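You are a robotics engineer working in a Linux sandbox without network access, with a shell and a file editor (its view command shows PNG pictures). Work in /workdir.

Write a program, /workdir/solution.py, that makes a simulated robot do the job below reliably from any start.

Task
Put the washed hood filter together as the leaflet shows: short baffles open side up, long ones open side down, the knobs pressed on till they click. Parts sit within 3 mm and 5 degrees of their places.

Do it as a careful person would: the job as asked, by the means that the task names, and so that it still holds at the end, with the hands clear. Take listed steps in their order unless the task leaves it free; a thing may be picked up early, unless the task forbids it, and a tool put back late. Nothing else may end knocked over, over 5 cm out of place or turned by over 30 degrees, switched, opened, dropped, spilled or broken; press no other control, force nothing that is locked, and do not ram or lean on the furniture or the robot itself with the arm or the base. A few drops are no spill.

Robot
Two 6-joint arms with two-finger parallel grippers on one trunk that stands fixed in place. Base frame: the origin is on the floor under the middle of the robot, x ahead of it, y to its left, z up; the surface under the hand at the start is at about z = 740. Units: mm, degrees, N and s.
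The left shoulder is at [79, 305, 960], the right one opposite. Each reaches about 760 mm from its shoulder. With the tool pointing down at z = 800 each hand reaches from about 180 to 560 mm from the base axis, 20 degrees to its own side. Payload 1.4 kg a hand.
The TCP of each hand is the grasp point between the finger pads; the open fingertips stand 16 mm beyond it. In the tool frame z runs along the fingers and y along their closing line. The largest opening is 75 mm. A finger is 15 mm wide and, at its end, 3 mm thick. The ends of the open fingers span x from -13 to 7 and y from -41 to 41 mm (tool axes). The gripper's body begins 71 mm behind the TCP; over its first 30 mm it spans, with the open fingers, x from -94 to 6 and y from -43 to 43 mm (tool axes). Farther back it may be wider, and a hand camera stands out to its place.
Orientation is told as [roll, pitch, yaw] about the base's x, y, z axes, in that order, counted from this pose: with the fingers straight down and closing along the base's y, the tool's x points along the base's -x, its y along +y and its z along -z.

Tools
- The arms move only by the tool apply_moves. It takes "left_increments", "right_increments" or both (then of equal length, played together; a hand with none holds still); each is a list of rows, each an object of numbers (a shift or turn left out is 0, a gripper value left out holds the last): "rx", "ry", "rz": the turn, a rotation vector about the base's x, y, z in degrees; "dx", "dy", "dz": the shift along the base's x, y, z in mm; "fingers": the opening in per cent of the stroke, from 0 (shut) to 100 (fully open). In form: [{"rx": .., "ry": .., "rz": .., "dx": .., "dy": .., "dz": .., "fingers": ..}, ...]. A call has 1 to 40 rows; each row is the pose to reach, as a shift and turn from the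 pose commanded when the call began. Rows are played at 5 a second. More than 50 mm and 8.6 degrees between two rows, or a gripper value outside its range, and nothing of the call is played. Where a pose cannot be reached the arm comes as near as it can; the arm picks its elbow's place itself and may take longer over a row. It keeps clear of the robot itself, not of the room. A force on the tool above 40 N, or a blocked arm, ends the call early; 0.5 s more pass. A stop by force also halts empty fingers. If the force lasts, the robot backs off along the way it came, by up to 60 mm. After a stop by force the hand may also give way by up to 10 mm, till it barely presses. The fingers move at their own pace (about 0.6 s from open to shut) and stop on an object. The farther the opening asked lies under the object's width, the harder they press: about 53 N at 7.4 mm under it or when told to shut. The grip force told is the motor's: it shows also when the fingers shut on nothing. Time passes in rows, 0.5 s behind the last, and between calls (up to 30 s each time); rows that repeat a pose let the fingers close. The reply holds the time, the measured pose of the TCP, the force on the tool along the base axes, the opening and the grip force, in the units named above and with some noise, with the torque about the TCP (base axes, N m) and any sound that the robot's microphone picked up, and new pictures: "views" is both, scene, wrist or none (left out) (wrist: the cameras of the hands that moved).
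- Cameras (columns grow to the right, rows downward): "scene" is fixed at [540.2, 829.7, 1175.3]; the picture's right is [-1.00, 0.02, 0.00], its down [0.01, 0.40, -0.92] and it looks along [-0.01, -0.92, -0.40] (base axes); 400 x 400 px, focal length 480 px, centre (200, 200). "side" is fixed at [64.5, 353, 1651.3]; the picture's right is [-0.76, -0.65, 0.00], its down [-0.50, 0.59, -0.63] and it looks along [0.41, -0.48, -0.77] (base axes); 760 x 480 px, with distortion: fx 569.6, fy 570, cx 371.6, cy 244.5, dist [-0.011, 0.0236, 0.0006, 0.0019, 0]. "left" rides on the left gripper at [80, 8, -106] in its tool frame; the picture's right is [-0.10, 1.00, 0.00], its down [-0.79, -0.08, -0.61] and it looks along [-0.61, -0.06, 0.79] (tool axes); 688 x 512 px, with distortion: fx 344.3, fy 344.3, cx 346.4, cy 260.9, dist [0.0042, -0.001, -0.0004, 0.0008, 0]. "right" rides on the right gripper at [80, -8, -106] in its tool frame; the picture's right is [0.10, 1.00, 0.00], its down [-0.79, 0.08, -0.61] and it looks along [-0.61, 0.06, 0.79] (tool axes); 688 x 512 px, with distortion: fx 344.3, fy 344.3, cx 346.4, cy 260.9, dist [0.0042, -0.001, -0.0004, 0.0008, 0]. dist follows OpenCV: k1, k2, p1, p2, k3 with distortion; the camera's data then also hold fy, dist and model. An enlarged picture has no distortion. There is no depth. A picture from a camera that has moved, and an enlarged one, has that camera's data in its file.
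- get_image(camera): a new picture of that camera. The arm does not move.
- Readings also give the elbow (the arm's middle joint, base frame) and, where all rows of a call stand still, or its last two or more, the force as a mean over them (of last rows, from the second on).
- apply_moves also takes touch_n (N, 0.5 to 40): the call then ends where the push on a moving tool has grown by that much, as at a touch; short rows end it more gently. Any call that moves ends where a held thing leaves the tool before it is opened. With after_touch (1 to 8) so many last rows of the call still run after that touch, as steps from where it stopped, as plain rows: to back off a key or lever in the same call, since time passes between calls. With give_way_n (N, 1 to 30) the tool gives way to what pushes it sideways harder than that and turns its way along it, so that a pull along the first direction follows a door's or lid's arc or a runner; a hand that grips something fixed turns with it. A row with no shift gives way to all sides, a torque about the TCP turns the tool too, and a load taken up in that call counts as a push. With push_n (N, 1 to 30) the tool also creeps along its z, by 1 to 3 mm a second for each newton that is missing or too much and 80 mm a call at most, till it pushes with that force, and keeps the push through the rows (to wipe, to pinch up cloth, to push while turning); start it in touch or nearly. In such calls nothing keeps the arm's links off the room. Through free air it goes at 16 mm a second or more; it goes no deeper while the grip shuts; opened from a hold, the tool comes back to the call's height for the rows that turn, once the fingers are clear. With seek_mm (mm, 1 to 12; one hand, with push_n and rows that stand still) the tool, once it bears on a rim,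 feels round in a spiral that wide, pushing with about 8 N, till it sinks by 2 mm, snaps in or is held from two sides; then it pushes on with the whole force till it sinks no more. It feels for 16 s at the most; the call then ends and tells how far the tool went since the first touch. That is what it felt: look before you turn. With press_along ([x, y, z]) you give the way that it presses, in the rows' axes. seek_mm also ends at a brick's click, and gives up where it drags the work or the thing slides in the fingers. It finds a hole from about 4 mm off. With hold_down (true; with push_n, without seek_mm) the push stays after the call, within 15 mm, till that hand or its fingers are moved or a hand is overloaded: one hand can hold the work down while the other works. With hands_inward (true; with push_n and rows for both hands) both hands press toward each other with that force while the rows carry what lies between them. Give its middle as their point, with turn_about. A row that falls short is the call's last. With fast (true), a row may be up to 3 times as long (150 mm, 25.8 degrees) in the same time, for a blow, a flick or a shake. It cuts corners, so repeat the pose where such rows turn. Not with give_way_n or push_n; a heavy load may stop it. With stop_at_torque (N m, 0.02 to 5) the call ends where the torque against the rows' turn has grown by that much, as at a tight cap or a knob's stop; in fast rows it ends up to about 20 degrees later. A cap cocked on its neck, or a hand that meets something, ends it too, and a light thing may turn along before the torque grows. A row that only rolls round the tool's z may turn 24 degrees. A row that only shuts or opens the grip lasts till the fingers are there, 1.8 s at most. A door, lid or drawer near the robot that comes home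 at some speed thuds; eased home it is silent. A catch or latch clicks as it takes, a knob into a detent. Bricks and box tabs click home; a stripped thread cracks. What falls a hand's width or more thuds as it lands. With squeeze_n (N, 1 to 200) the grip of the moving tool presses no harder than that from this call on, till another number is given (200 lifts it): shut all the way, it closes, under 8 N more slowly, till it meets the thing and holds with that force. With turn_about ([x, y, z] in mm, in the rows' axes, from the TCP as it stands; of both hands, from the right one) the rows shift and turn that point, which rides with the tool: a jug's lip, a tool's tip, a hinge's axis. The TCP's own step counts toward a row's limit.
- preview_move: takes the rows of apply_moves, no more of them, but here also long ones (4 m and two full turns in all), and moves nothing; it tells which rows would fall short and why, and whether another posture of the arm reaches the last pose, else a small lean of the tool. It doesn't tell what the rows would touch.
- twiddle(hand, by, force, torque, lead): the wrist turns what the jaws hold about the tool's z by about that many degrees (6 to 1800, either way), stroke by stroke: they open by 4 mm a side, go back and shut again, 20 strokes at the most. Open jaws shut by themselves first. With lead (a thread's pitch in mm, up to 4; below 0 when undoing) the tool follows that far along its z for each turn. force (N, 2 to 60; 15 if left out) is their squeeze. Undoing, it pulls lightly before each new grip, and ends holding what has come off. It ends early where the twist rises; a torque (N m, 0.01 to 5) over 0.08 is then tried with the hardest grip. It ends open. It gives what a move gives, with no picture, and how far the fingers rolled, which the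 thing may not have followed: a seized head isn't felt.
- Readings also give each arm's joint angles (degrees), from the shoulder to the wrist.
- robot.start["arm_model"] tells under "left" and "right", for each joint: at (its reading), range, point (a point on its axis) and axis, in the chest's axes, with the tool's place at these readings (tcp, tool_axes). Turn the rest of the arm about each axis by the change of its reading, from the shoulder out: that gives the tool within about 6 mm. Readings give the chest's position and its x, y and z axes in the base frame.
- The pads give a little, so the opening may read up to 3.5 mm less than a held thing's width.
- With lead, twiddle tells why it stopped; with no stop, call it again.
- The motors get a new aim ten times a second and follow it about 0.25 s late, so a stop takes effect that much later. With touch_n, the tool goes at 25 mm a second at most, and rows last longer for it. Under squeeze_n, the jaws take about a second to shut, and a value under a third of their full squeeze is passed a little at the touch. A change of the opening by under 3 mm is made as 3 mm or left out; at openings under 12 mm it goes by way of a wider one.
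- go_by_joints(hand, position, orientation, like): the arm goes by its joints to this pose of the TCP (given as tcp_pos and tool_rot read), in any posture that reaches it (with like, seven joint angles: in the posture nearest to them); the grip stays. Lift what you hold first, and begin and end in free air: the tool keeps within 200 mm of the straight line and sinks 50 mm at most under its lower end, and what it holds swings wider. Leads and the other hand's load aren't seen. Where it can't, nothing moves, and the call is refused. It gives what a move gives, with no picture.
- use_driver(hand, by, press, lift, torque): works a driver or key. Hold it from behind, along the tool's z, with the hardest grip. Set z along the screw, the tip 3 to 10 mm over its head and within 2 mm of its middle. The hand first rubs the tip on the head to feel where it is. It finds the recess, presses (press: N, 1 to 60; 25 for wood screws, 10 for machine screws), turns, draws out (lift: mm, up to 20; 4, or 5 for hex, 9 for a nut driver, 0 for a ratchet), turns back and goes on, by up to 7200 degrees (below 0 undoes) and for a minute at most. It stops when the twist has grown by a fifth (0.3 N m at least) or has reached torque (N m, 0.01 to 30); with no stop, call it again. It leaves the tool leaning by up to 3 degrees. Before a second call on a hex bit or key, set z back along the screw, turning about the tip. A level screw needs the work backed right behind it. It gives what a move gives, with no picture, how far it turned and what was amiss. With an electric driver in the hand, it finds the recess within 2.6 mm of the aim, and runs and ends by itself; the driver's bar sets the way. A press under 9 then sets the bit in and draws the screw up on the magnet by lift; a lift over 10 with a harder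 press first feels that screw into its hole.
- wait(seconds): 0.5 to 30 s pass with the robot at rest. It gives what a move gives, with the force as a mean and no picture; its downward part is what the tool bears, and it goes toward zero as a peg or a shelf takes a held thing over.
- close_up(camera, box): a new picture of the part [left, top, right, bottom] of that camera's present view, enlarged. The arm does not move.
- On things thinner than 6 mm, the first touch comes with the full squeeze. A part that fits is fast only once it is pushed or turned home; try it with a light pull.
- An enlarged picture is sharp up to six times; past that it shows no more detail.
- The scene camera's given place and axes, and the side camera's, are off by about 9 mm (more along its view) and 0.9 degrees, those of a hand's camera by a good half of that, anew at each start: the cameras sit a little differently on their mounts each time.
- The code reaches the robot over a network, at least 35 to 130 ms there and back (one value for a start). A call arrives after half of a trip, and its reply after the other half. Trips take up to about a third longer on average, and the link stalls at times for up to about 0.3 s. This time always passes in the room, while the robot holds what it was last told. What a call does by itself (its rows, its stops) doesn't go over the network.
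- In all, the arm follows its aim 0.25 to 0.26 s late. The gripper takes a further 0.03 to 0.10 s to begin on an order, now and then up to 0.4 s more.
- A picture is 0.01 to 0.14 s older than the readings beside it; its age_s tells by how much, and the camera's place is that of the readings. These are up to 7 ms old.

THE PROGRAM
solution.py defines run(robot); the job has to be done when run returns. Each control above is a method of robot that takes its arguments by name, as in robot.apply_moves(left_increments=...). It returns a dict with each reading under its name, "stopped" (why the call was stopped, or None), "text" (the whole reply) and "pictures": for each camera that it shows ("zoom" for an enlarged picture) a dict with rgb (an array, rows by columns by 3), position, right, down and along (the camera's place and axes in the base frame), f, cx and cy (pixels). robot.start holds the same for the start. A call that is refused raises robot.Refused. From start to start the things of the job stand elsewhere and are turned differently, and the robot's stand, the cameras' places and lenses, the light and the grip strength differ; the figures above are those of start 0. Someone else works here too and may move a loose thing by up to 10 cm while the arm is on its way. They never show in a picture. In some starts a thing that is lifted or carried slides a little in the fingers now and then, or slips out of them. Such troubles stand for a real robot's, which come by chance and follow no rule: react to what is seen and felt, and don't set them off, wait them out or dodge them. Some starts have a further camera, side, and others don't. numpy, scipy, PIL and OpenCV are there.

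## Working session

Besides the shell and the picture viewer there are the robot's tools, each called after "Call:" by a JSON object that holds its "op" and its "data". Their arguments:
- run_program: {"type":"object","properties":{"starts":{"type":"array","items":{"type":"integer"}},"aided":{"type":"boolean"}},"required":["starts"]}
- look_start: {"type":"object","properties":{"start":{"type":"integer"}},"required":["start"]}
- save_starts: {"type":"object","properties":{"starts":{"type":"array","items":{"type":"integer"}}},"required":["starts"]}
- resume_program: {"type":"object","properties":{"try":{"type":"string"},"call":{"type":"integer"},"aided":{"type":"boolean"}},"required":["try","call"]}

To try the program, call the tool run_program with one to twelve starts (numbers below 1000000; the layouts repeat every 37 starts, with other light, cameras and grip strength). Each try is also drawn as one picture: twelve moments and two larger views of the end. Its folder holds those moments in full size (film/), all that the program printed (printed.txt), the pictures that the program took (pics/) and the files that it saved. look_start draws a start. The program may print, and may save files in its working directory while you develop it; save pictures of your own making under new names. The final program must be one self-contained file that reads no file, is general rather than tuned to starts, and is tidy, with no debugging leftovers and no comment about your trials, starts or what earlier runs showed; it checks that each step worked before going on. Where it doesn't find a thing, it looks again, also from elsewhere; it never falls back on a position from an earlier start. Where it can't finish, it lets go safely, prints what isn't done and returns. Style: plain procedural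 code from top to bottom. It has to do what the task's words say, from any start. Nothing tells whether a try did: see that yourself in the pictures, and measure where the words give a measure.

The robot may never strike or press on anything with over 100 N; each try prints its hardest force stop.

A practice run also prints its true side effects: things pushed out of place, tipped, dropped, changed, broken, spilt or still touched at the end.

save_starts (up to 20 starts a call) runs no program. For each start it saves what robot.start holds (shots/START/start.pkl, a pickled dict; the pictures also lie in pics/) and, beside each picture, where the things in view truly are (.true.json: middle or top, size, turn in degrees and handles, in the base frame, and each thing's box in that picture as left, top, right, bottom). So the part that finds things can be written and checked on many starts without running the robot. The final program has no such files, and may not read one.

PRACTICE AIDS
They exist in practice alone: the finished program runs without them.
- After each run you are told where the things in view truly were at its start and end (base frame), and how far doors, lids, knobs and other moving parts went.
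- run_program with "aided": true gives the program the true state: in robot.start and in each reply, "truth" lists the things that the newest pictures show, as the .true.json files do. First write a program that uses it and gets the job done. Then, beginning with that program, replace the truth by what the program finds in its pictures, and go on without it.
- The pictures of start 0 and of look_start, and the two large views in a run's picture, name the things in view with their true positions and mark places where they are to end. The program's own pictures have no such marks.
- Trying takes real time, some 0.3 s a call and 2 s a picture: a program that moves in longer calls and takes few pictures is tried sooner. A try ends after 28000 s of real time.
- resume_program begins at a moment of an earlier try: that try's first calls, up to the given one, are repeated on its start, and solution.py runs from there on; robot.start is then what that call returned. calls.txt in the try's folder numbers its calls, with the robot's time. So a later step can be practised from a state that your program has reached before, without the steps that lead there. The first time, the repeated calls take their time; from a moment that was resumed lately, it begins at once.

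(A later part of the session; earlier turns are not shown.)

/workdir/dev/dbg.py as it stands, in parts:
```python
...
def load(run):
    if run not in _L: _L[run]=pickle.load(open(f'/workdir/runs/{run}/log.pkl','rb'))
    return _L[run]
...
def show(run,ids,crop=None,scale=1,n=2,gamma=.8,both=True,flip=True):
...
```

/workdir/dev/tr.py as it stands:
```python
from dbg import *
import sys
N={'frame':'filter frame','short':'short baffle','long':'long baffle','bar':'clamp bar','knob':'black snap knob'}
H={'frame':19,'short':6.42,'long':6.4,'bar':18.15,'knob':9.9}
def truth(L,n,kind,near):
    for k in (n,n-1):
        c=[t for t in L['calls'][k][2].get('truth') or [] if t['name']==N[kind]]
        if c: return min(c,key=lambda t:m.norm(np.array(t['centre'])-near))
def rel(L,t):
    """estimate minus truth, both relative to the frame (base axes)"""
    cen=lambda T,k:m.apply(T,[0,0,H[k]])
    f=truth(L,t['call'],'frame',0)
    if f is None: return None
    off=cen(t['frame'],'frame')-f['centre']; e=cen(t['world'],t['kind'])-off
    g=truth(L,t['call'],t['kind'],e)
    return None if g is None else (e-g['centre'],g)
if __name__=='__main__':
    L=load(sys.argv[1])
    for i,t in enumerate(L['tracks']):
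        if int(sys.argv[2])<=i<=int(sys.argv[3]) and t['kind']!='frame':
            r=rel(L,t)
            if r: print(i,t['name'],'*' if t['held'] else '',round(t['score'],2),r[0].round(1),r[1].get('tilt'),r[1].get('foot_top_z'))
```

```bash
cd /workdir/runs; cat 010_start4/trace.txt | cut -c1-130; for s in 121 117 123; do echo == $s; sed -n '/FILL bar/,$p' 010_start$s/trace.txt | grep -v -e settle -e 'frame0 ok' | cut -c1-170 | tail -n 22; done
```

```text
  10 SURVEY False 
== 121
  44 FILL bar [88.7  0.  22.7] t=88
  44  pick left bar10 at [351.7  55.  744.1] g=[ 1.2  4.6 38.6] z=[-1.7 -6.6 -7.3]
  47      #56 l bar10 ok 0.65 [-0.1 -0.5 -0.  -0.6 -0.1  0. ]
  50      #58 l bar10 ok 0.55 [ 0.4 -0.3 -0.  -0.6 -0.2  0.2]
  52   picked True w=5.0
  52  put left bar10 to [88.7 -0.  22.7] (True,)
  55      #60 l bar10* ok 0.70 [0.8 0.1 0.2 1.4 0.7 0.5]
  56      #62 r bar10* ok 0.67 [ 0.6 -1.2 -0.4 -0.1 -0.3  0.3]
  59      #64 l bar10* ok 0.66 [ 0.2  0.2  0.2 -0.  -0.   0. ]
  60      #66 r bar10* ok 0.73 [ 0.3 -0.6  0.2 -0.1 -0.   0.1]
  62      #68 l bar10* ok 0.68 [ 0.1 -0.  -0.2 -0.1  0.1 -0.1]
  63      #70 r bar10* ok 0.73 [-0.3 -0.1 -1.2  0.  -0.2  0. ]
  63    lined True [-0.1 -0.4 -0.1 -0.2  0.2 -0. ] sd [0.2 0.2 0.3 0.2 0.2 0.1]
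  64    lowered True [ 0.4  0.8  1.2  0.1 -0.3 -0. ] F=[-1.5, 1.1, -0.4]
  67      #72 l bar10 ok 0.70 [ 1.2 -0.8  2.1 -2.1  0.  -0. ]
  67   put True [89.5  0.6 23.7]
  67 FILL bar [-88.7   0.   22.7] t=119
  67  SEARCH bar11 near [552.4  36.9 743.5]
  74   found False 
== 117
  59      #64 r bar10* ok 0.58 [ 0.4 -0.9  0.5  0.1 -0.2 -0. ]
  62      #66 l bar10* ok 0.67 [ 0.1  0.2 -0.2  0.1 -0.  -0. ]
  63      #68 r bar10* ok 0.57 [ 0.8 -1.3  0.8  0.1 -0.2 -0. ]
  66      #70 l bar10* ok 0.68 [ 0.1  0.2 -0.3  0.1 -0.  -0. ]
  67      #72 r bar10* ok 0.57 [ 0.6 -1.1  0.8  0.1 -0.2  0. ]
  69    lined True [-2.   0.7  1.3  0.4 -0.4  0. ] sd [0.2 0.1 0.2 0.1 0.2 0.1]
  71    lowered True [0.3 2.4 0.2 1.3 0.2 0.2] F=[0.6, -0.1, 1.3]
  73    TEXT left hand out of reach, approached as far as the arm can: row 2 (row 2: the arm would meet the other arm; short by 7.0 mm and 0.0 degrees)
  74      #74 l bar10 ok 0.55 [-0.4  1.6  0.   1.9 -0.1 -0.1]
  74   put True [90.3  0.3 22.8]
  74 FILL bar [-88.7   0.   22.7] t=123
  74  pick left bar11 at [358.7  55.3 744. ] g=[-1.2  0.  40.4] z=[ 1.7  0.  -9.8]
  77      #76 l bar11 ok 0.73 [-1.7 -0.4 -1.8 -0.5  0.6 -0.2]
  81      #78 l bar11 ok 0.58 [-0.1 -5.8 -0.1 -0.4  0.2 -1.1]
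  87   picked False w=20.2
  87  pick left bar11 at [353.1  58.4 743.8] g=[-1.2 -0.  40.4] z=[ 1.7  0.  -9.8]
  89      #80 l bar11 NO 0.18 [-1.1  7.8  0.3 -0.3 -0.   0.1]
  89  SEARCH bar11 near [353.3  58.4 743.8]
  95   found False 
  95   picked False w=74.9
  95  SEARCH bar11 near [525.3  41.7 743.9]
 101   found False 
== 123
  61      #62 l bar11* ok 0.62 [-0.8 -1.9  0.3 -3.3  0.5 -0. ]
  62      #64 r bar11* ok 0.56 [ 0.   0.8  2.9  1.2 -1.1 -0.2]
  65      #66 l bar11* ok 0.62 [-0.1 -0.9 -0.2 -0.6  0.  -0.2]
  66      #68 r bar11* ok 0.59 [ 0.3  0.3 -1.5  0.6  0.1  0.1]
  66    lined True [ 0.4 -0.1  2.9 -0.5  0.1  0. ] sd [0.2 0.1 0.3 0.2 0.2 0.1]
  67    lowered True [-0.1  0.3  1.4  0.3 -0.1 -0.2] F=[0.3, 0.2, -0.4]
  70      #70 l bar11 ok 0.58 [-1.  -0.6  3.2  1.   0.5  0.1]
  70   put True [88.9 -0.4 24.4]
  70 FILL bar [-88.7   0.   22.7] t=113
  70  pick left bar10 at [351.9 121.7 744.1] g=[-1.2  0.  40.4] z=[ 1.7 -0.  -9.8]
  73      #72 l bar10 ok 0.65 [-2.6  0.3  1.9 -0.2 -0.  -0.2]
  75      #74 l bar10 ok 0.61 [-2.1 -0.   1.7 -0.3 -0.2 -0.1]
  77   picked True w=5.1
  77  put left bar10 to [-88.7  -0.   22.7] (True,)
  78    STOP stopped in row 4 (left hand): the held thing left the tool; the commanded pose is now the measured one
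  78    TEXT stopped in row 4 (left hand): the held thing left the tool; the commanded pose is now the measured one
  79    lined False [ -12.6 -104.4   31.2   -0.    -0.1    5.2] sd [1.5 1.  1.5 1.5 1.5 1.2]
  79  SEARCH bar10 near [352.2 124.7 817.5]
  86   found False 
  86   put False lost
  86  SEARCH bar10 near [544.9 110.9 743.3]
  92   found False 
```

```bash
cd /workdir/runs; sed -n '/FILL knob/,$p' 010_start3/trace.txt | grep -v -e settle | cut -c1-250 | head -70
```

```text
 345 FILL knob [ 88.7 132.2  28.2] t=484
 345  pick right knob12 at [ 369.1 -365.7  744. ] g=[-2.4  0.  20.6] z=[ 3.4 -0.  -9.4]
 348      #241 r frame0 ok 0.66 [-1.9 -4.4  2.2  0.7 -0.   0.2]
 348      #242 r knob12 ok 0.68 [ 2.7  0.5  0.1 -0.   0.1  0. ]
 350      #243 r frame0 ok 0.74 [-1.3 -1.   0.5  0.1 -0.1  0.1]
 350      #244 r knob12 ok 0.73 [ 0.1  0.5  0.2 -0.1  0.1  0. ]
 352   picked True w=20.4
 352  put right knob12 to [-207.   -32.7   -0.5] (False,)
 354      #245 r frame0 ok 0.64 [-2.3  2.1 -0.1 -0.1 -0.2  0.3]
 354      #246 r knob12* ok 0.58 [ 2.3  0.3 -2.  -0.7  3.4  0. ]
 357      #247 r frame0 ok 0.69 [-0.4 -0.4  0.8  0.2 -0.   0.2]
 357      #248 r knob12* ok 0.60 [-1.8 -0.2  1.7  0.2 -1.2  0. ]
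 357    lined True [-0.7 -0.5  3.1 -0.  -0.5 -0.2] sd [0.7 0.2 0.5 0.6 0.5 0.1]
 358    lowered True [-1.6  0.6  0.2  0.2  0.   0.2] F=[-1.1, -1.2, 1.2]
 361      #249 r frame0 ok 0.65 [ 1.3 -1.3  1.1  0.2 -0.3 -0.3]
 361      #250 r knob12 ok 0.71 [-0.8  0.4 -0.7  0.4  0.9  0. ]
 361   put True [-207.9  -33.2   -1.1]
 361  pick left knob12 at [363.2  16.6 743.3] g=[ 0.   4.3 19.5] z=[-0.  -6.2 -7.9]
 364      #251 l frame0 ok 0.57 [-0.7 -0.2 -0.5 -0.3 -0.1 -0.2]
 364      #252 l knob12 ok 0.68 [-6.1 -1.4  2.3  0.4  0.3  0. ]
 368      #253 l frame0 ok 0.73 [ 1.3 -4.2  0.5 -0.3  0.3 -0.5]
 368      #254 l knob12 ok 0.69 [ 2.6 -0.   0.3  0.   0.2 -0.2]
 370   picked True w=20.4
 370  put left knob12 to [ 88.7 132.2  28.2] (True,)
 372      #255 l frame0 ok 0.64 [-3.1  2.5  0.3  0.2  0.   0.1]
 372      #256 l knob12* ok 0.68 [-0.3 -0.  -0.1  1.4 -0.2  0. ]
 375      #257 l frame0 ok 0.70 [-0.4  1.6  0.6  0.1 -0.   0.1]
 375      #258 l knob12* ok 0.65 [ 0.   0.2 -0.   0.5 -0.1  0. ]
 378      #259 l frame0 ok 0.71 [-0.4  0.5  0.5  0.1  0.   0. ]
 378      #260 l knob12* ok 0.65 [-0.1 -0.1 -0.1  0.2  0.5  0. ]
 378    lined True [-0.7 -0.4  0.5  0.1 -0.  -0.1] sd [0.1 0.6 0.2 0.4 0.4 0.1]
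 379    lowered True [ 0.4 -1.9  1.8 -0.5 -0.  -0. ] F=[-4.3, 1.5, 1.9]
 380    TEXT the left tool went since the first touch: [0.1, -0.1, -0.8]
 380    pressed False [ 90.8 132.5  35.9] F=[-0.5, -0.9, 9.4]
 381    TEXT heard: snap
 382      #261 l frame0 ok 0.76 [ 0.1  0.2 -0.8 -0.1 -0.  -0.1]
 382      #262 l knob12* ok 0.60 [-0.1  0.8  0.   1.3  0.6  0. ]
 385      #263 l frame0 ok 0.73 [ 0.2  0.1  0.1  0.1 -0.1 -0.1]
 385      #264 l knob12* ok 0.61 [-0.   1.   0.2  0.6  0.3  0. ]
 388      #265 l frame0 ok 0.74 [ 0.4  0.4  0.2  0.2  0.  -0. ]
 388      #266 l knob12* ok 0.58 [0.  0.7 0.2 0.4 0.1 0. ]
 391      #267 l frame0 ok 0.62 [0.9 1.3 0.4 0.1 0.2 0.6]
 391      #268 l knob12* ok 0.58 [-0.   0.5  0.2  0.3  0.   0. ]
 394      #269 l frame0 ok 0.64 [-0.2  0.7  0.7  0.   0.2  0.8]
 394      #270 l knob12* ok 0.61 [-0.  -0.1 -0.1  0.4  0.1  0. ]
 396    lined True [  0.    8.1 -12.2   2.    0.1   0.3] sd [0.1 0.5 0.2 0.3 0.3 0.3]
 397    lowered True [-0.2  8.3 -5.9  1.9  0.1  0.1] F=[6.4, -0.9, -4.3]
 398    TEXT the left tool went since the first touch: [1.0, -0.2, -0.6]
 398    pressed False [ 83.1 134.3  28. ] F=[0.5, -1.6, 10.9]
 400      #271 l frame0 ok 0.52 [ 1.7  1.6 -0.7 -0.   0.3  0.8]
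 400      #272 l knob12* ok 0.61 [ 0.1  0.3  0.2  0.9 -0.6  0. ]
 403      #273 l frame0 ok 0.55 [ 0.9 -0.3 -0.6  0.1  0.2  0.6]
 403      #274 l knob12* ok 0.58 [ 0.1  0.4  0.1  0.4 -0.1  0. ]
 406      #275 l frame0 ok 0.55 [ 0.8 -0.4 -0.4  0.1  0.2  0.4]
 406      #276 l knob12* ok 0.60 [ 0.  -0.1 -0.   0.4 -0.1  0. ]
 409      #277 l frame0 ok 0.56 [ 0.9 -0.1 -0.2  0.2  0.2  0.4]
 409      #278 l knob12* ok 0.56 [-0.  -0.2 -0.1  0.4 -0.1  0. ]
 412      #279 l frame0 ok 0.56 [ 1.1  0.1 -0.1  0.2  0.2  0.4]
 412      #280 l knob12* ok 0.59 [ 0.1  0.4  0.1  0.1 -0.   0. ]
 414    lined True [ -1.4   6.9 -11.8   1.6   0.2  -0.1] sd [0.1 0.4 0.1 0.3 0.3 0.4]
 415    lowered True [-1.6  7.  -7.1  1.7  0.2 -0.1] F=[-4.8, -1.3, -1.4]
 416    TEXT the left tool went since the first touch: [0.9, -0.1, -0.5]
 416    pressed False [ 82.  132.3  27.7] F=[-5.3, -1.2, 9.6]
 418      #281 l frame0 ok 0.54 [ 0.5 -0.  -0.7 -0.   0.2  0.4]
 418      #282 l knob12* ok 0.54 [ 0.1  0.4  0.2  1.1 -0.5  0.1]
 421      #283 l frame0 ok 0.55 [ 0.6 -0.1 -0.5  0.   0.1  0.3]
 421      #284 l knob12* ok 0.59 [ 0.1  0.5  0.2  0.1 -0.3  0. ]
 424      #285 l frame0 ok 0.56 [ 0.9 -0.2 -0.4  0.2  0.   0.2]
 424      #286 l knob12* ok 0.55 [ 0.   0.2 -0.   0.1  0.2  0. ]
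 427      #287 l frame0 ok 0.65 [-1.7 -0.6 -0.2 -0.1  0.2  0.3]
```

```bash
cd /workdir/dev; python - <<'E'
from tr import *
L=load('010_start3')
for n in (378,379,380,381,382,397,398):
    name,kw,r=L['calls'][n]; k=truth(L,n,'knob',np.array([650,180,790]))
    print(n,name,r.get('t'),r.get('left_tcp_pos'),r.get('left_wrist_force'),k['centre'],k.get('tilt'),k.get('foot_top_z'),(kw.get('left_increments') or [{}])[-1].get('dz'))
print(L['calls'][380][2]['text'][:200]); print(truth(L,378,'frame',0))
for run,a,b,near in (('010_start117',76,88,(365,58,760)),('010_start123',72,79,(355,122,760))):
    L=load(run)
    for n in range(a,b):
        name,kw,r=L['calls'][n]; k=truth(L,n,'bar',np.array(near))
        if name!='get_image': print(n,r.get('left_tcp_pos'),r.get('left_tool_rot'),r.get('left_wrist_force'),r['left_width'],k['centre'],k['yaw'],k.get('tilt'))
show('010_start117',[76,78,('010_start123',72),('010_start123',74)],scale=1,both=True)
E
sed -n '/FILL bar \[-88/,$p' ../runs/010_start113/trace.txt | grep -v -e settle -e '#' | cut -c1-170 | head -20
```

```text
378 get_image None None None [651.0, 181.0, 796.0] 2 [786.0, 807.0] None
379 apply_moves 539.0 [653.9, 186.3, 795.4] [-4.3, 1.5, 1.9] [653.0, 182.0, 793.0] 2 [782.0, 803.0] -14.101126446144463
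380 apply_moves 557.0 [653.0, 187.1, 792.1] [-0.5, -0.9, 9.4] [653.0, 182.0, 791.0] 6 [780.0, 802.0] 0.0
381 apply_moves 558.0 [652.8, 186.2, 785.9] [-3.6, 0.4, 1.3] [653.0, 181.0, 784.0] 1 [773.0, 794.0] 16.8954513555052
382 get_image None None None [653.0, 181.0, 784.0] 1 [773.0, 794.0] None
397 apply_moves 571.5 [644.7, 191.4, 788.0] [6.4, -0.9, -4.3] [644.0, 187.0, 784.0] 0 [774.0, 794.0] -6.0531193386339055
398 apply_moves 590.3 [645.2, 192.0, 783.4] [0.5, -1.6, 10.9] [645.0, 186.0, 784.0] 0 [773.0, 794.0] 0.0
t: 557.0
left_tcp_pos: [653.0, 187.1, 792.1]
left_tool_rot: [-0.6, -41.5, -14.7]
left_wrist_force: [-0.5, -0.9, 9.4]
left_mean force: [-5.37, 0.78, 9.75]
left_moment: [0.01, 0.11, 0.07]
left_width: 20
{'name': 'filter frame', 'centre': [562.0, 50.0, 763.0], 'size': [284.0, 201.0, 38.0], 'yaw': -90.0, 'tilt': 0, 'foot_top_z': [744.0, 782.0]}
76 [386.1, 19.5, 808.6] [1.5, -11.9, -90.8] [-3.3, 3.4, 1.8] 28.2 [365.0, 58.0, 762.0] -89.0 0
78 [386.2, 19.8, 778.8] [2.2, -12.4, -91.2] [3.5, -3.7, -0.2] 28.2 [363.0, 58.0, 762.0] -90.0 0
79 [383.7, 23.5, 778.8] [1.9, -12.0, -91.1] [2.9, -3.0, 0.2] 28.2 [361.0, 60.0, 762.0] -90.0 0
80 [381.9, 26.6, 780.4] [1.8, -11.8, -91.2] [3.1, -3.2, -1.4] 28.2 [359.0, 60.0, 762.0] -90.0 0
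82 [377.9, 28.3, 765.7] [2.2, -12.4, -91.8] [3.7, -3.7, -0.4] 28.2 [351.0, 63.0, 762.0] -91.0 0
83 [373.7, 31.9, 766.8] [1.6, -11.8, -91.8] [4.0, -3.2, -1.3] 28.2 [347.0, 65.0, 762.0] -91.0 0
84 [371.3, 36.5, 770.6] [1.3, -11.6, -91.8] [3.3, -2.9, -2.0] 28.2 [345.0, 66.0, 762.0] -91.0 0
85 [373.5, 36.3, 771.4] [1.6, -12.1, -91.9] [1.7, -2.0, -0.1] 2.2 [335.0, 66.0, 762.0] -92.0 0
86 [370.0, 38.5, 771.3] [0.9, -11.5, -91.8] [-1.4, 0.5, -0.1] 20.2 [335.0, 66.0, 762.0] -92.0 0
87 [384.3, 55.8, 829.1] [1.8, -11.5, -91.6] [3.1, -2.7, -0.2] 20.2 [335.0, 66.0, 762.0] -92.0 0
72 [353.4, 118.0, 838.9] [0.7, -12.0, -82.5] [1.6, -1.4, 2.3] 27.9 [355.0, 122.0, 762.0] -85.0 0
74 [351.3, 117.8, 801.8] [0.0, -11.4, -82.9] [0.5, -1.1, 2.6] 27.9 [355.0, 122.0, 762.0] -85.0 0
76 [351.2, 120.3, 784.9] [0.2, -11.6, -83.1] [4.0, -4.3, -1.4] 27.9 [355.0, 122.0, 762.0] -85.0 0
77 [351.4, 120.4, 784.3] [0.2, -11.6, -83.1] [0.7, -0.6, 0.7] 5.1 [355.0, 122.0, 762.0] -85.0 1
78 [351.6, 121.3, 858.4] [0.3, -11.7, -83.1] [-1.0, 0.7, -2.6] 0.0 [377.0, 124.0, 756.0] -86.0 80
  54 FILL bar [-88.7   0.   22.7] t=98
  54  pick left bar10 at [347.6 133.9 744. ] g=[-1.2 -0.  40.4] z=[ 1.7  0.  -9.8]
  62   picked True w=4.9
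  62  put left bar10 to [-88.7  -0.   22.7] (True,)
  70    lined True [-1.2  0.1  2.5  0.1  0.1 -0. ] sd [0.3 0.1 0.3 0.2 0.1 0.1]
  71    lowered True [ 0.4 -0.2  1.5 -0.2  0.  -0.2] F=[-1.7, 2.4, 0.6]
  74   put False [-88.7   4.3  28.5]
  74  pick left bar10 at [442.3  94.7 772.2] g=[-1.2 -0.  40.4] z=[ 1.7  0.  -9.8]
  83   picked True w=4.9
  83  put left bar10 to [-88.7  -0.   22.7] (True,)
  90    lined True [ 1.1 -0.4 -1.4  0.1  0.6  0.2] sd [0.3 0.1 0.3 0.2 0.2 0.1]
  91    lowered False [ 1.2  1.8 15.3  0.4  0.   0.3] F=[2.1, -1.4, 8.6]
 108    lined True [-1.1  0.1  1.  -0.2 -0.   0.2] sd [0.2 0.1 0.2 0.1 0.1 0.1]
 109    lowered False [-1.1  0.9 14.6  0.   0.1  0.2] F=[4.1, -2.9, 6.7]
 115    lined True [-0.7  0.5  0.3 -0.1  0.  -0. ] sd [0.3 0.1 0.3 0.2 0.1 0.1]
 116    lowered False [-1.2 -0.3 13.8 -0.2  0.   0.1] F=[-1.0, 0.8, 8.0]
 125    lined True [ 1.1 -0.1 -0.8 -0.   0.  -0.2] sd [0.2 0.1 0.2 0.2 0.1 0.1]
 126    lowered False [ 1.1  0.9 15.   0.2  0.  -0.1] F=[3.7, -2.5, 9.1]
 132    lined True [-0.1  0.3  0.1 -0.1  0.2  0. ] sd [0.3 0.1 0.3 0.2 0.1 0.1]
 133    lowered False [ 0.  -0.2 14.2  0.4 -0.1  0. ] F=[5.6, -2.9, 6.2]
```

View /workdir/dev/m.png

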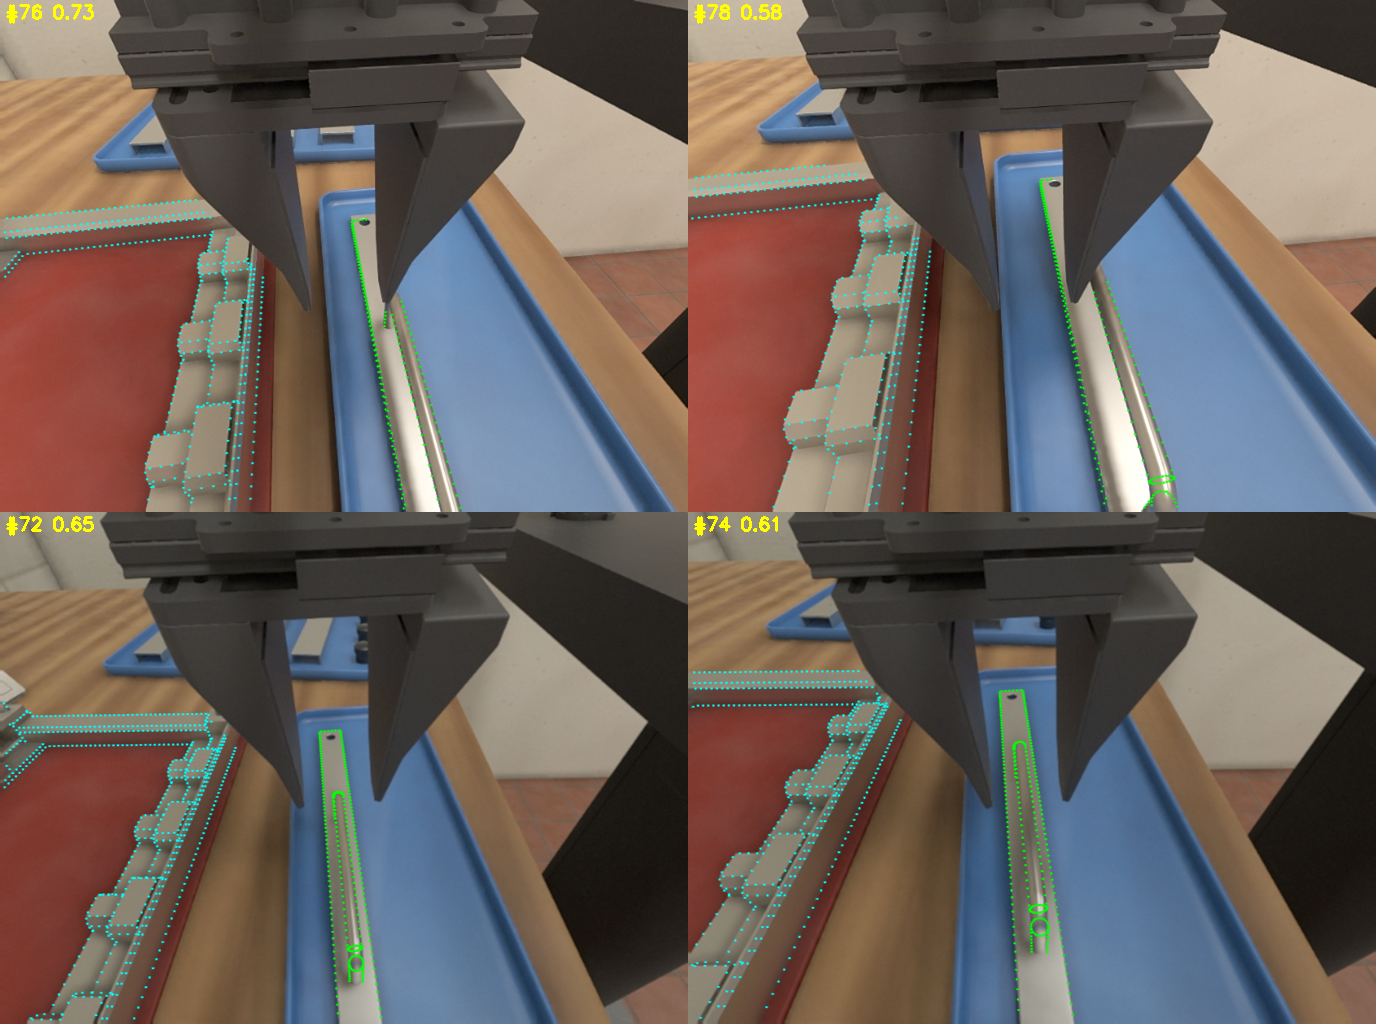

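```bash
cd /workdir/dev; python - <<'E'
from tr import *
L=load('010_start113')
for n in (70,71,72,73,74,76,80,83,84,85):
    name,kw,r=L['calls'][n]; k=truth(L,n,'bar',np.array([450,93,790])); print(n,name,r.get('left_width'),k['centre'],k['yaw'],k.get('tilt'),k.get('foot_top_z'))
print([i for i,t in enumerate(L['tracks']) if t['call'] in (74,89,90)])
E
grep -h -e STOP -e 'heard' ../runs/010_start*/trace.txt | grep -v TEXT.stopped | cut -c1-120 | sort | uniq | head -20
echo; grep -e SURVEY -e SEARCH -e found -e FILL -e 'put [FT]' -e 'pick ' -e 'lowered F' -e drag ../runs/010_start8/trace.txt | cut -c1-200 | head -40; echo;  grep -e SEARCH -e found -e FILL -e 'put [FT]' -e 'lowered' -e drag ../runs/010_start3/trace.txt | cut -c1-100 | head -48
```

```text
70 get_image None [450.0, 93.0, 807.0] -91.0 0 [788.0, 825.0]
71 apply_moves 4.9 [450.0, 92.0, 787.0] -91.0 1 [768.0, 805.0]
72 apply_moves 20.1 [449.0, 92.0, 785.0] -91.0 0 [767.0, 803.0]
73 apply_moves 20.1 [449.0, 92.0, 785.0] -91.0 0 [767.0, 803.0]
74 get_image None [449.0, 92.0, 785.0] -91.0 0 [767.0, 803.0]
76 apply_moves 28.1 [449.0, 92.0, 785.0] -91.0 0 [767.0, 803.0]
80 get_image None [449.0, 92.0, 785.0] -91.0 0 [767.0, 803.0]
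83 apply_moves 4.9 [450.0, 92.0, 786.0] -91.0 1 [767.0, 804.0]
84 apply_moves 4.9 [449.0, 85.0, 807.0] -91.0 1 [787.0, 828.0]
85 apply_moves 4.9 [448.0, 86.0, 806.0] -91.0 1 [786.0, 827.0]
[73, 74, 83, 84, 85, 86]
  78    STOP stopped in row 4 (left hand): the held thing left the tool; the commanded pose is now the measured one
 134    STOP stopped in row 15 (left hand): it sank and bears again, or is held from two sides; the commanded pose is no
 134    TEXT heard: snap
 159    STOP stopped in row 4 (left hand): the arm was blocked (hand on something outside); the commanded pose is now th
 165    STOP stopped in row 5 (left hand): the arm was blocked (hand on something outside); the commanded pose is now th
 175    STOP stopped in row 3 (left hand): the arm was blocked (hand on something outside); the commanded pose is now th
 237    STOP stopped in row 15 (left hand): the arm was blocked (hand on something outside); the commanded pose is now t
 245    STOP stopped in row 15 (left hand): the arm was blocked (hand on something outside); the commanded pose is now t
 253    STOP stopped in row 15 (left hand): the arm was blocked (hand on something outside); the commanded pose is now t
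 269    STOP stopped in row 15 (left hand): the arm was blocked (hand on something outside); the commanded pose is now t
 314    STOP stopped in row 15 (left hand): the arm was blocked (hand on something outside); the commanded pose is now t
 331    STOP stopped in row 7 (left hand): the arm was blocked; the commanded pose is now the measured one
 381    TEXT heard: snap
 511    STOP stopped in row 9 (left hand): the arm was blocked; the commanded pose is now the measured one
 610    STOP stopped in row 2 (left hand): the arm was blocked (hand on something outside); the commanded pose is now th
 618    STOP stopped in row 15 (left hand): it sank and bears again, or is held from two sides; the commanded pose is no
 626    STOP stopped in row 15 (left hand): it sank and bears again, or is held from two sides; the commanded pose is no
 635    STOP stopped in row 15 (left hand): the arm was blocked (hand on something outside); the commanded pose is now t

  30  SEARCH short4 near [482.2 384.  744.1]
  37   found True [608.7 374.8 744. ]
  37  SEARCH short5 near [513.7 381.7 744.1]
  43   found False 
  43 SURVEY True f[569.  51.] s[419. 390.] s[482. 383.] s[545. 383.] s[608. 376.] l[ 437. -302.] l[ 500. -304.] l[ 562. -315.] l[ 625. -317.] b[356.  35.] b[404.  36.] k[ 383. -213.] k[ 378. -267.] k[
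  43 FILL short [   0.  -104.1    3.5] t=82
  43  pick left short1 at [418.9 389.7 744.1] g=[-31.3  16.2  20.8] z=[ 5.7 -0.  -8.2]
  61   put True [   1.3 -104.3    3.8]
  61 FILL short [  0.  -52.1   3.5] t=107
  61  pick left short2 at [481.1 382.8 744.2] g=[-30.2  16.2  21.2] z=[ 4.7 -0.  -8.8]
  75    lowered False [ 1.  -1.3 14.6 -0.5 -0.5  0. ] F=[-3.9, 1.9, 4.0]
  81    lowered False [ 7.1 -6.  13.9 -1.  -1.8 -0.1] F=[-4.3, 4.3, 3.2]
  97   put False [  0.2 -52.5   6.3]
  97  pick left short2 at [569.3  -1.  749.2] g=[-30.2  16.2  21.2] z=[ 4.7 -0.  -8.8]
 113   put False [ -0.1 -52.2   6.6]
 113  pick left short2 at [569.3  -0.7 749.5] g=[-30.2  16.2  21.2] z=[ 4.7 -0.  -8.8]
 133   put False [  0.2 -52.1   6.2]
 133  pick left short2 at [569.6  -0.4 749.1] g=[-30.2  16.2  21.2] z=[ 4.7 -0.  -8.8]
 152   put False [  0.1 -52.    6.2]
 152  pick left short2 at [569.4  -0.  749. ] g=[-30.2  16.2  21.2] z=[ 4.7 -0.  -8.8]
 171   put True [  0.2 -52.4   6. ]
 171 FILL short [0.  0.  3.5] t=223
 171  pick left short3 at [545.2 383.9 744.3] g=[-28.8  16.2  21.3] z=[ 3.4 -0.  -9.4]
 196   put False [0.4 0.2 6. ]
 196  pick left short3 at [568.3  51.9 748.7] g=[-28.8  16.2  21.3] z=[ 3.4  0.  -9.4]
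 217   put True [ 0.6 -0.4  5.6]
 217 FILL short [ 0.  52.1  3.5] t=274
 217  pick left short4 at [608.1 376.6 744. ] g=[-30.2  16.2  21.2] z=[ 4.7 -0.  -8.8]
 237   put True [ 0.5 51.7  6. ]
 237 FILL short [  0.  104.1   3.5] t=300
 237  SEARCH short5 near [567.4  51.7 742.6]
 243   found False 

  26 FILL short [   0.  -104.1    3.5] t=57
  51    lowered True [-1.1  1.8  2.8  0.3  0.3  0.2] F=[-2.7, 2.7, 2.1]
  54   put True [   0.2 -104.2    3.6]
  54 FILL short [  0.  -52.1   3.5] t=94
  70    lowered True [-0.4  0.2  0.9 -0.1 -0.1 -0.2] F=[0.0, 0.4, 1.0]
  73   put True [  0.9 -52.1   3.7]
  73 FILL short [0.  0.  3.5] t=120
  88    lowered True [-1.  -0.4  1.   0.   0.1  0.1] F=[1.3, 0.3, 1.6]
  91   put True [-0.6  0.3  3.7]
  91 FILL short [ 0.  52.1  3.5] t=145
 110    lowered True [-0.4 -0.2  2.1  0.2  0.5  0. ] F=[-2.0, 1.2, 2.1]
 113   put True [ 1.7 51.8  2.9]
 113 FILL short [  0.  104.1   3.5] t=173
 113  drag left short5 at [624.3 392.1 743.8] by [-99.9  -4.1   0.6] price 5.9
 125  SEARCH short5 near [525.9 387.5 744.4]
 127   found True [526.4 387.  744. ]
 148    lowered True [-1.   0.2  3.6 -0.   0.5 -0.2] F=[-0.9, 0.2, 2.0]
 151   put True [  0.8 103.5   3.4]
 151 FILL long [ 0.  78.1  9.6] t=220
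 154  SEARCH long6 near [ 449.5 -303.3  744.1]
 156   found True [ 436.4 -276.5  744. ]
 171    lowered False [-0.2  1.1 11.1 -0.1 -0.4  0. ] F=[-6.8, -5.4, 3.1]
 183    lowered False [ 0.9  0.5 11.6  0.  -0.7 -0.6] F=[-6.1, -2.9, 3.0]
 192    lowered True [ 0.6 -1.   1.7  0.2 -0.3 -0.1] F=[0.7, -0.3, 0.5]
 195   put True [  0.  -78.6  10. ]
 214    lowered False [ 2.3  0.4 10.7 -0.  -0.5  0.3] F=[0.9, -1.5, 3.1]
 220    lowered True [ 0.5  1.6  0.5  0.1 -0.1  0.2] F=[1.6, -0.8, 1.6]
 223   put True [ 0.1 77.9  9.8]
 223 FILL long [ 0.  26.   9.6] t=312
 236    lowered True [-0.  -0.8  0.9  0.   0.1 -0. ] F=[4.7, 4.7, -1.5]
 239   put True [-0.2 25.7 10. ]
 239 FILL long [  0.  -26.    9.6] t=340
 255    lowered True [ 0.1  0.2  0.8 -0.  -0.  -0.1] F=[-0.8, -0.9, 0.0]
 258   put True [  0.2 -25.6  10.5]
 258 FILL long [  0.  -78.1   9.6] t=366
 258  drag right long9 at [ 633.  -345.8  744. ] by [-68.2  15.9  -0.1] price 5.9
 268  SEARCH long9 near [ 567.5 -332.1  743.7]
 270   found True [ 566.5 -331.   744.1]
 289    lowered True [-0.1 -0.7  0.5 -0.3  0.1 -0.2] F=[0.0, 0.8, 2.0]
 292   put True [  0.3 -78.6  10.5]
 292 FILL bar [88.7  0.  22.7] t=413
 311    lowered True [ 2.6 -0.3  0.7  0.3  0.  -0.4] F=[1.8, -2.8, 1.5]
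 314   put True [89.6 -0.4 23.6]
 314 FILL bar [-88.7   0.   22.7] t=449
 334    lowered False [ 1.3  8.2 14.3  2.3 -0.3  0.4] F=[-0.1, 0.2, 4.1]
 342    lowered True [-1.4  0.6  1.3 -0.2 -0.   0.3] F=[-0.4, -0.6, 1.0]
 345   put True [-90.9   0.1  22.9]
 345 FILL knob [ 88.7 132.2  28.2] t=484
```

```bash
cd /workdir; ls; ls dev src runs | head -120; wc -l src/*.py dev/*.py
```

```text
dev
pics
runs
shots
solution.py
src
start0
dev:
__pycache__
ba.py
ba0.py
base.py
bl.py
bl2.py
build.sh
dbg.py
dim.py
ed.py
extra.py
extra_search.py
fing.py
fits.pkl
fits2.pkl
fm.py
fr.py
fr2.py
fric.py
fric2.py
fric3.py
held.py
ke.py
kin.py
lag.py
lag2.py
lag3.py
lag4.py
lag5.py
lay.py
m.png
m2.png
m3.png
m_bar.png
m_knob.png
m_long.png
m_short.png
main.py
mk.sh
old_main.py
pm.py
pm2.py
prof.py
summ.py
t1.py
t2.py
t3.py
tr.py
vis.py
wrap.py

runs:
002_start0
003_start0
004_start0
004_start17
004_start9
005_start3
006_start15
007_start3
007_start5
008_start10
008_start2
008_start3
008_start6
009_start6
010_start113
010_start117
010_start121
010_start123
010_start124
010_start3
010_start4
010_start8

src:
a_geometry.py
b_vision.py
c_motion.py
d_job.py
   251 src/a_geometry.py
   341 src/b_vision.py
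   218 src/c_motion.py
   232 src/d_job.py
    43 dev/ba.py
    38 dev/ba0.py
    46 dev/base.py
    32 dev/bl.py
    21 dev/bl2.py
    46 dev/dbg.py
    10 dev/dim.py
     6 dev/ed.py
    17 dev/extra.py
    11 dev/extra_search.py
    23 dev/fing.py
    35 dev/fm.py
    13 dev/fr.py
     6 dev/fr2.py
    20 dev/fric.py
    22 dev/fric2.py
    21 dev/fric3.py
    23 dev/held.py
    32 dev/ke.py
    58 dev/kin.py
    19 dev/lag.py
    14 dev/lag2.py
    29 dev/lag3.py
    13 dev/lag4.py
    11 dev/lag5.py
    13 dev/lay.py
  1042 dev/main.py
   999 dev/old_main.py
    39 dev/pm.py
    17 dev/pm2.py
    17 dev/prof.py
    12 dev/summ.py
    23 dev/t1.py
    26 dev/t2.py
    30 dev/t3.py
    22 dev/tr.py
   124 dev/vis.py
    63 dev/wrap.py
  4078 total
```

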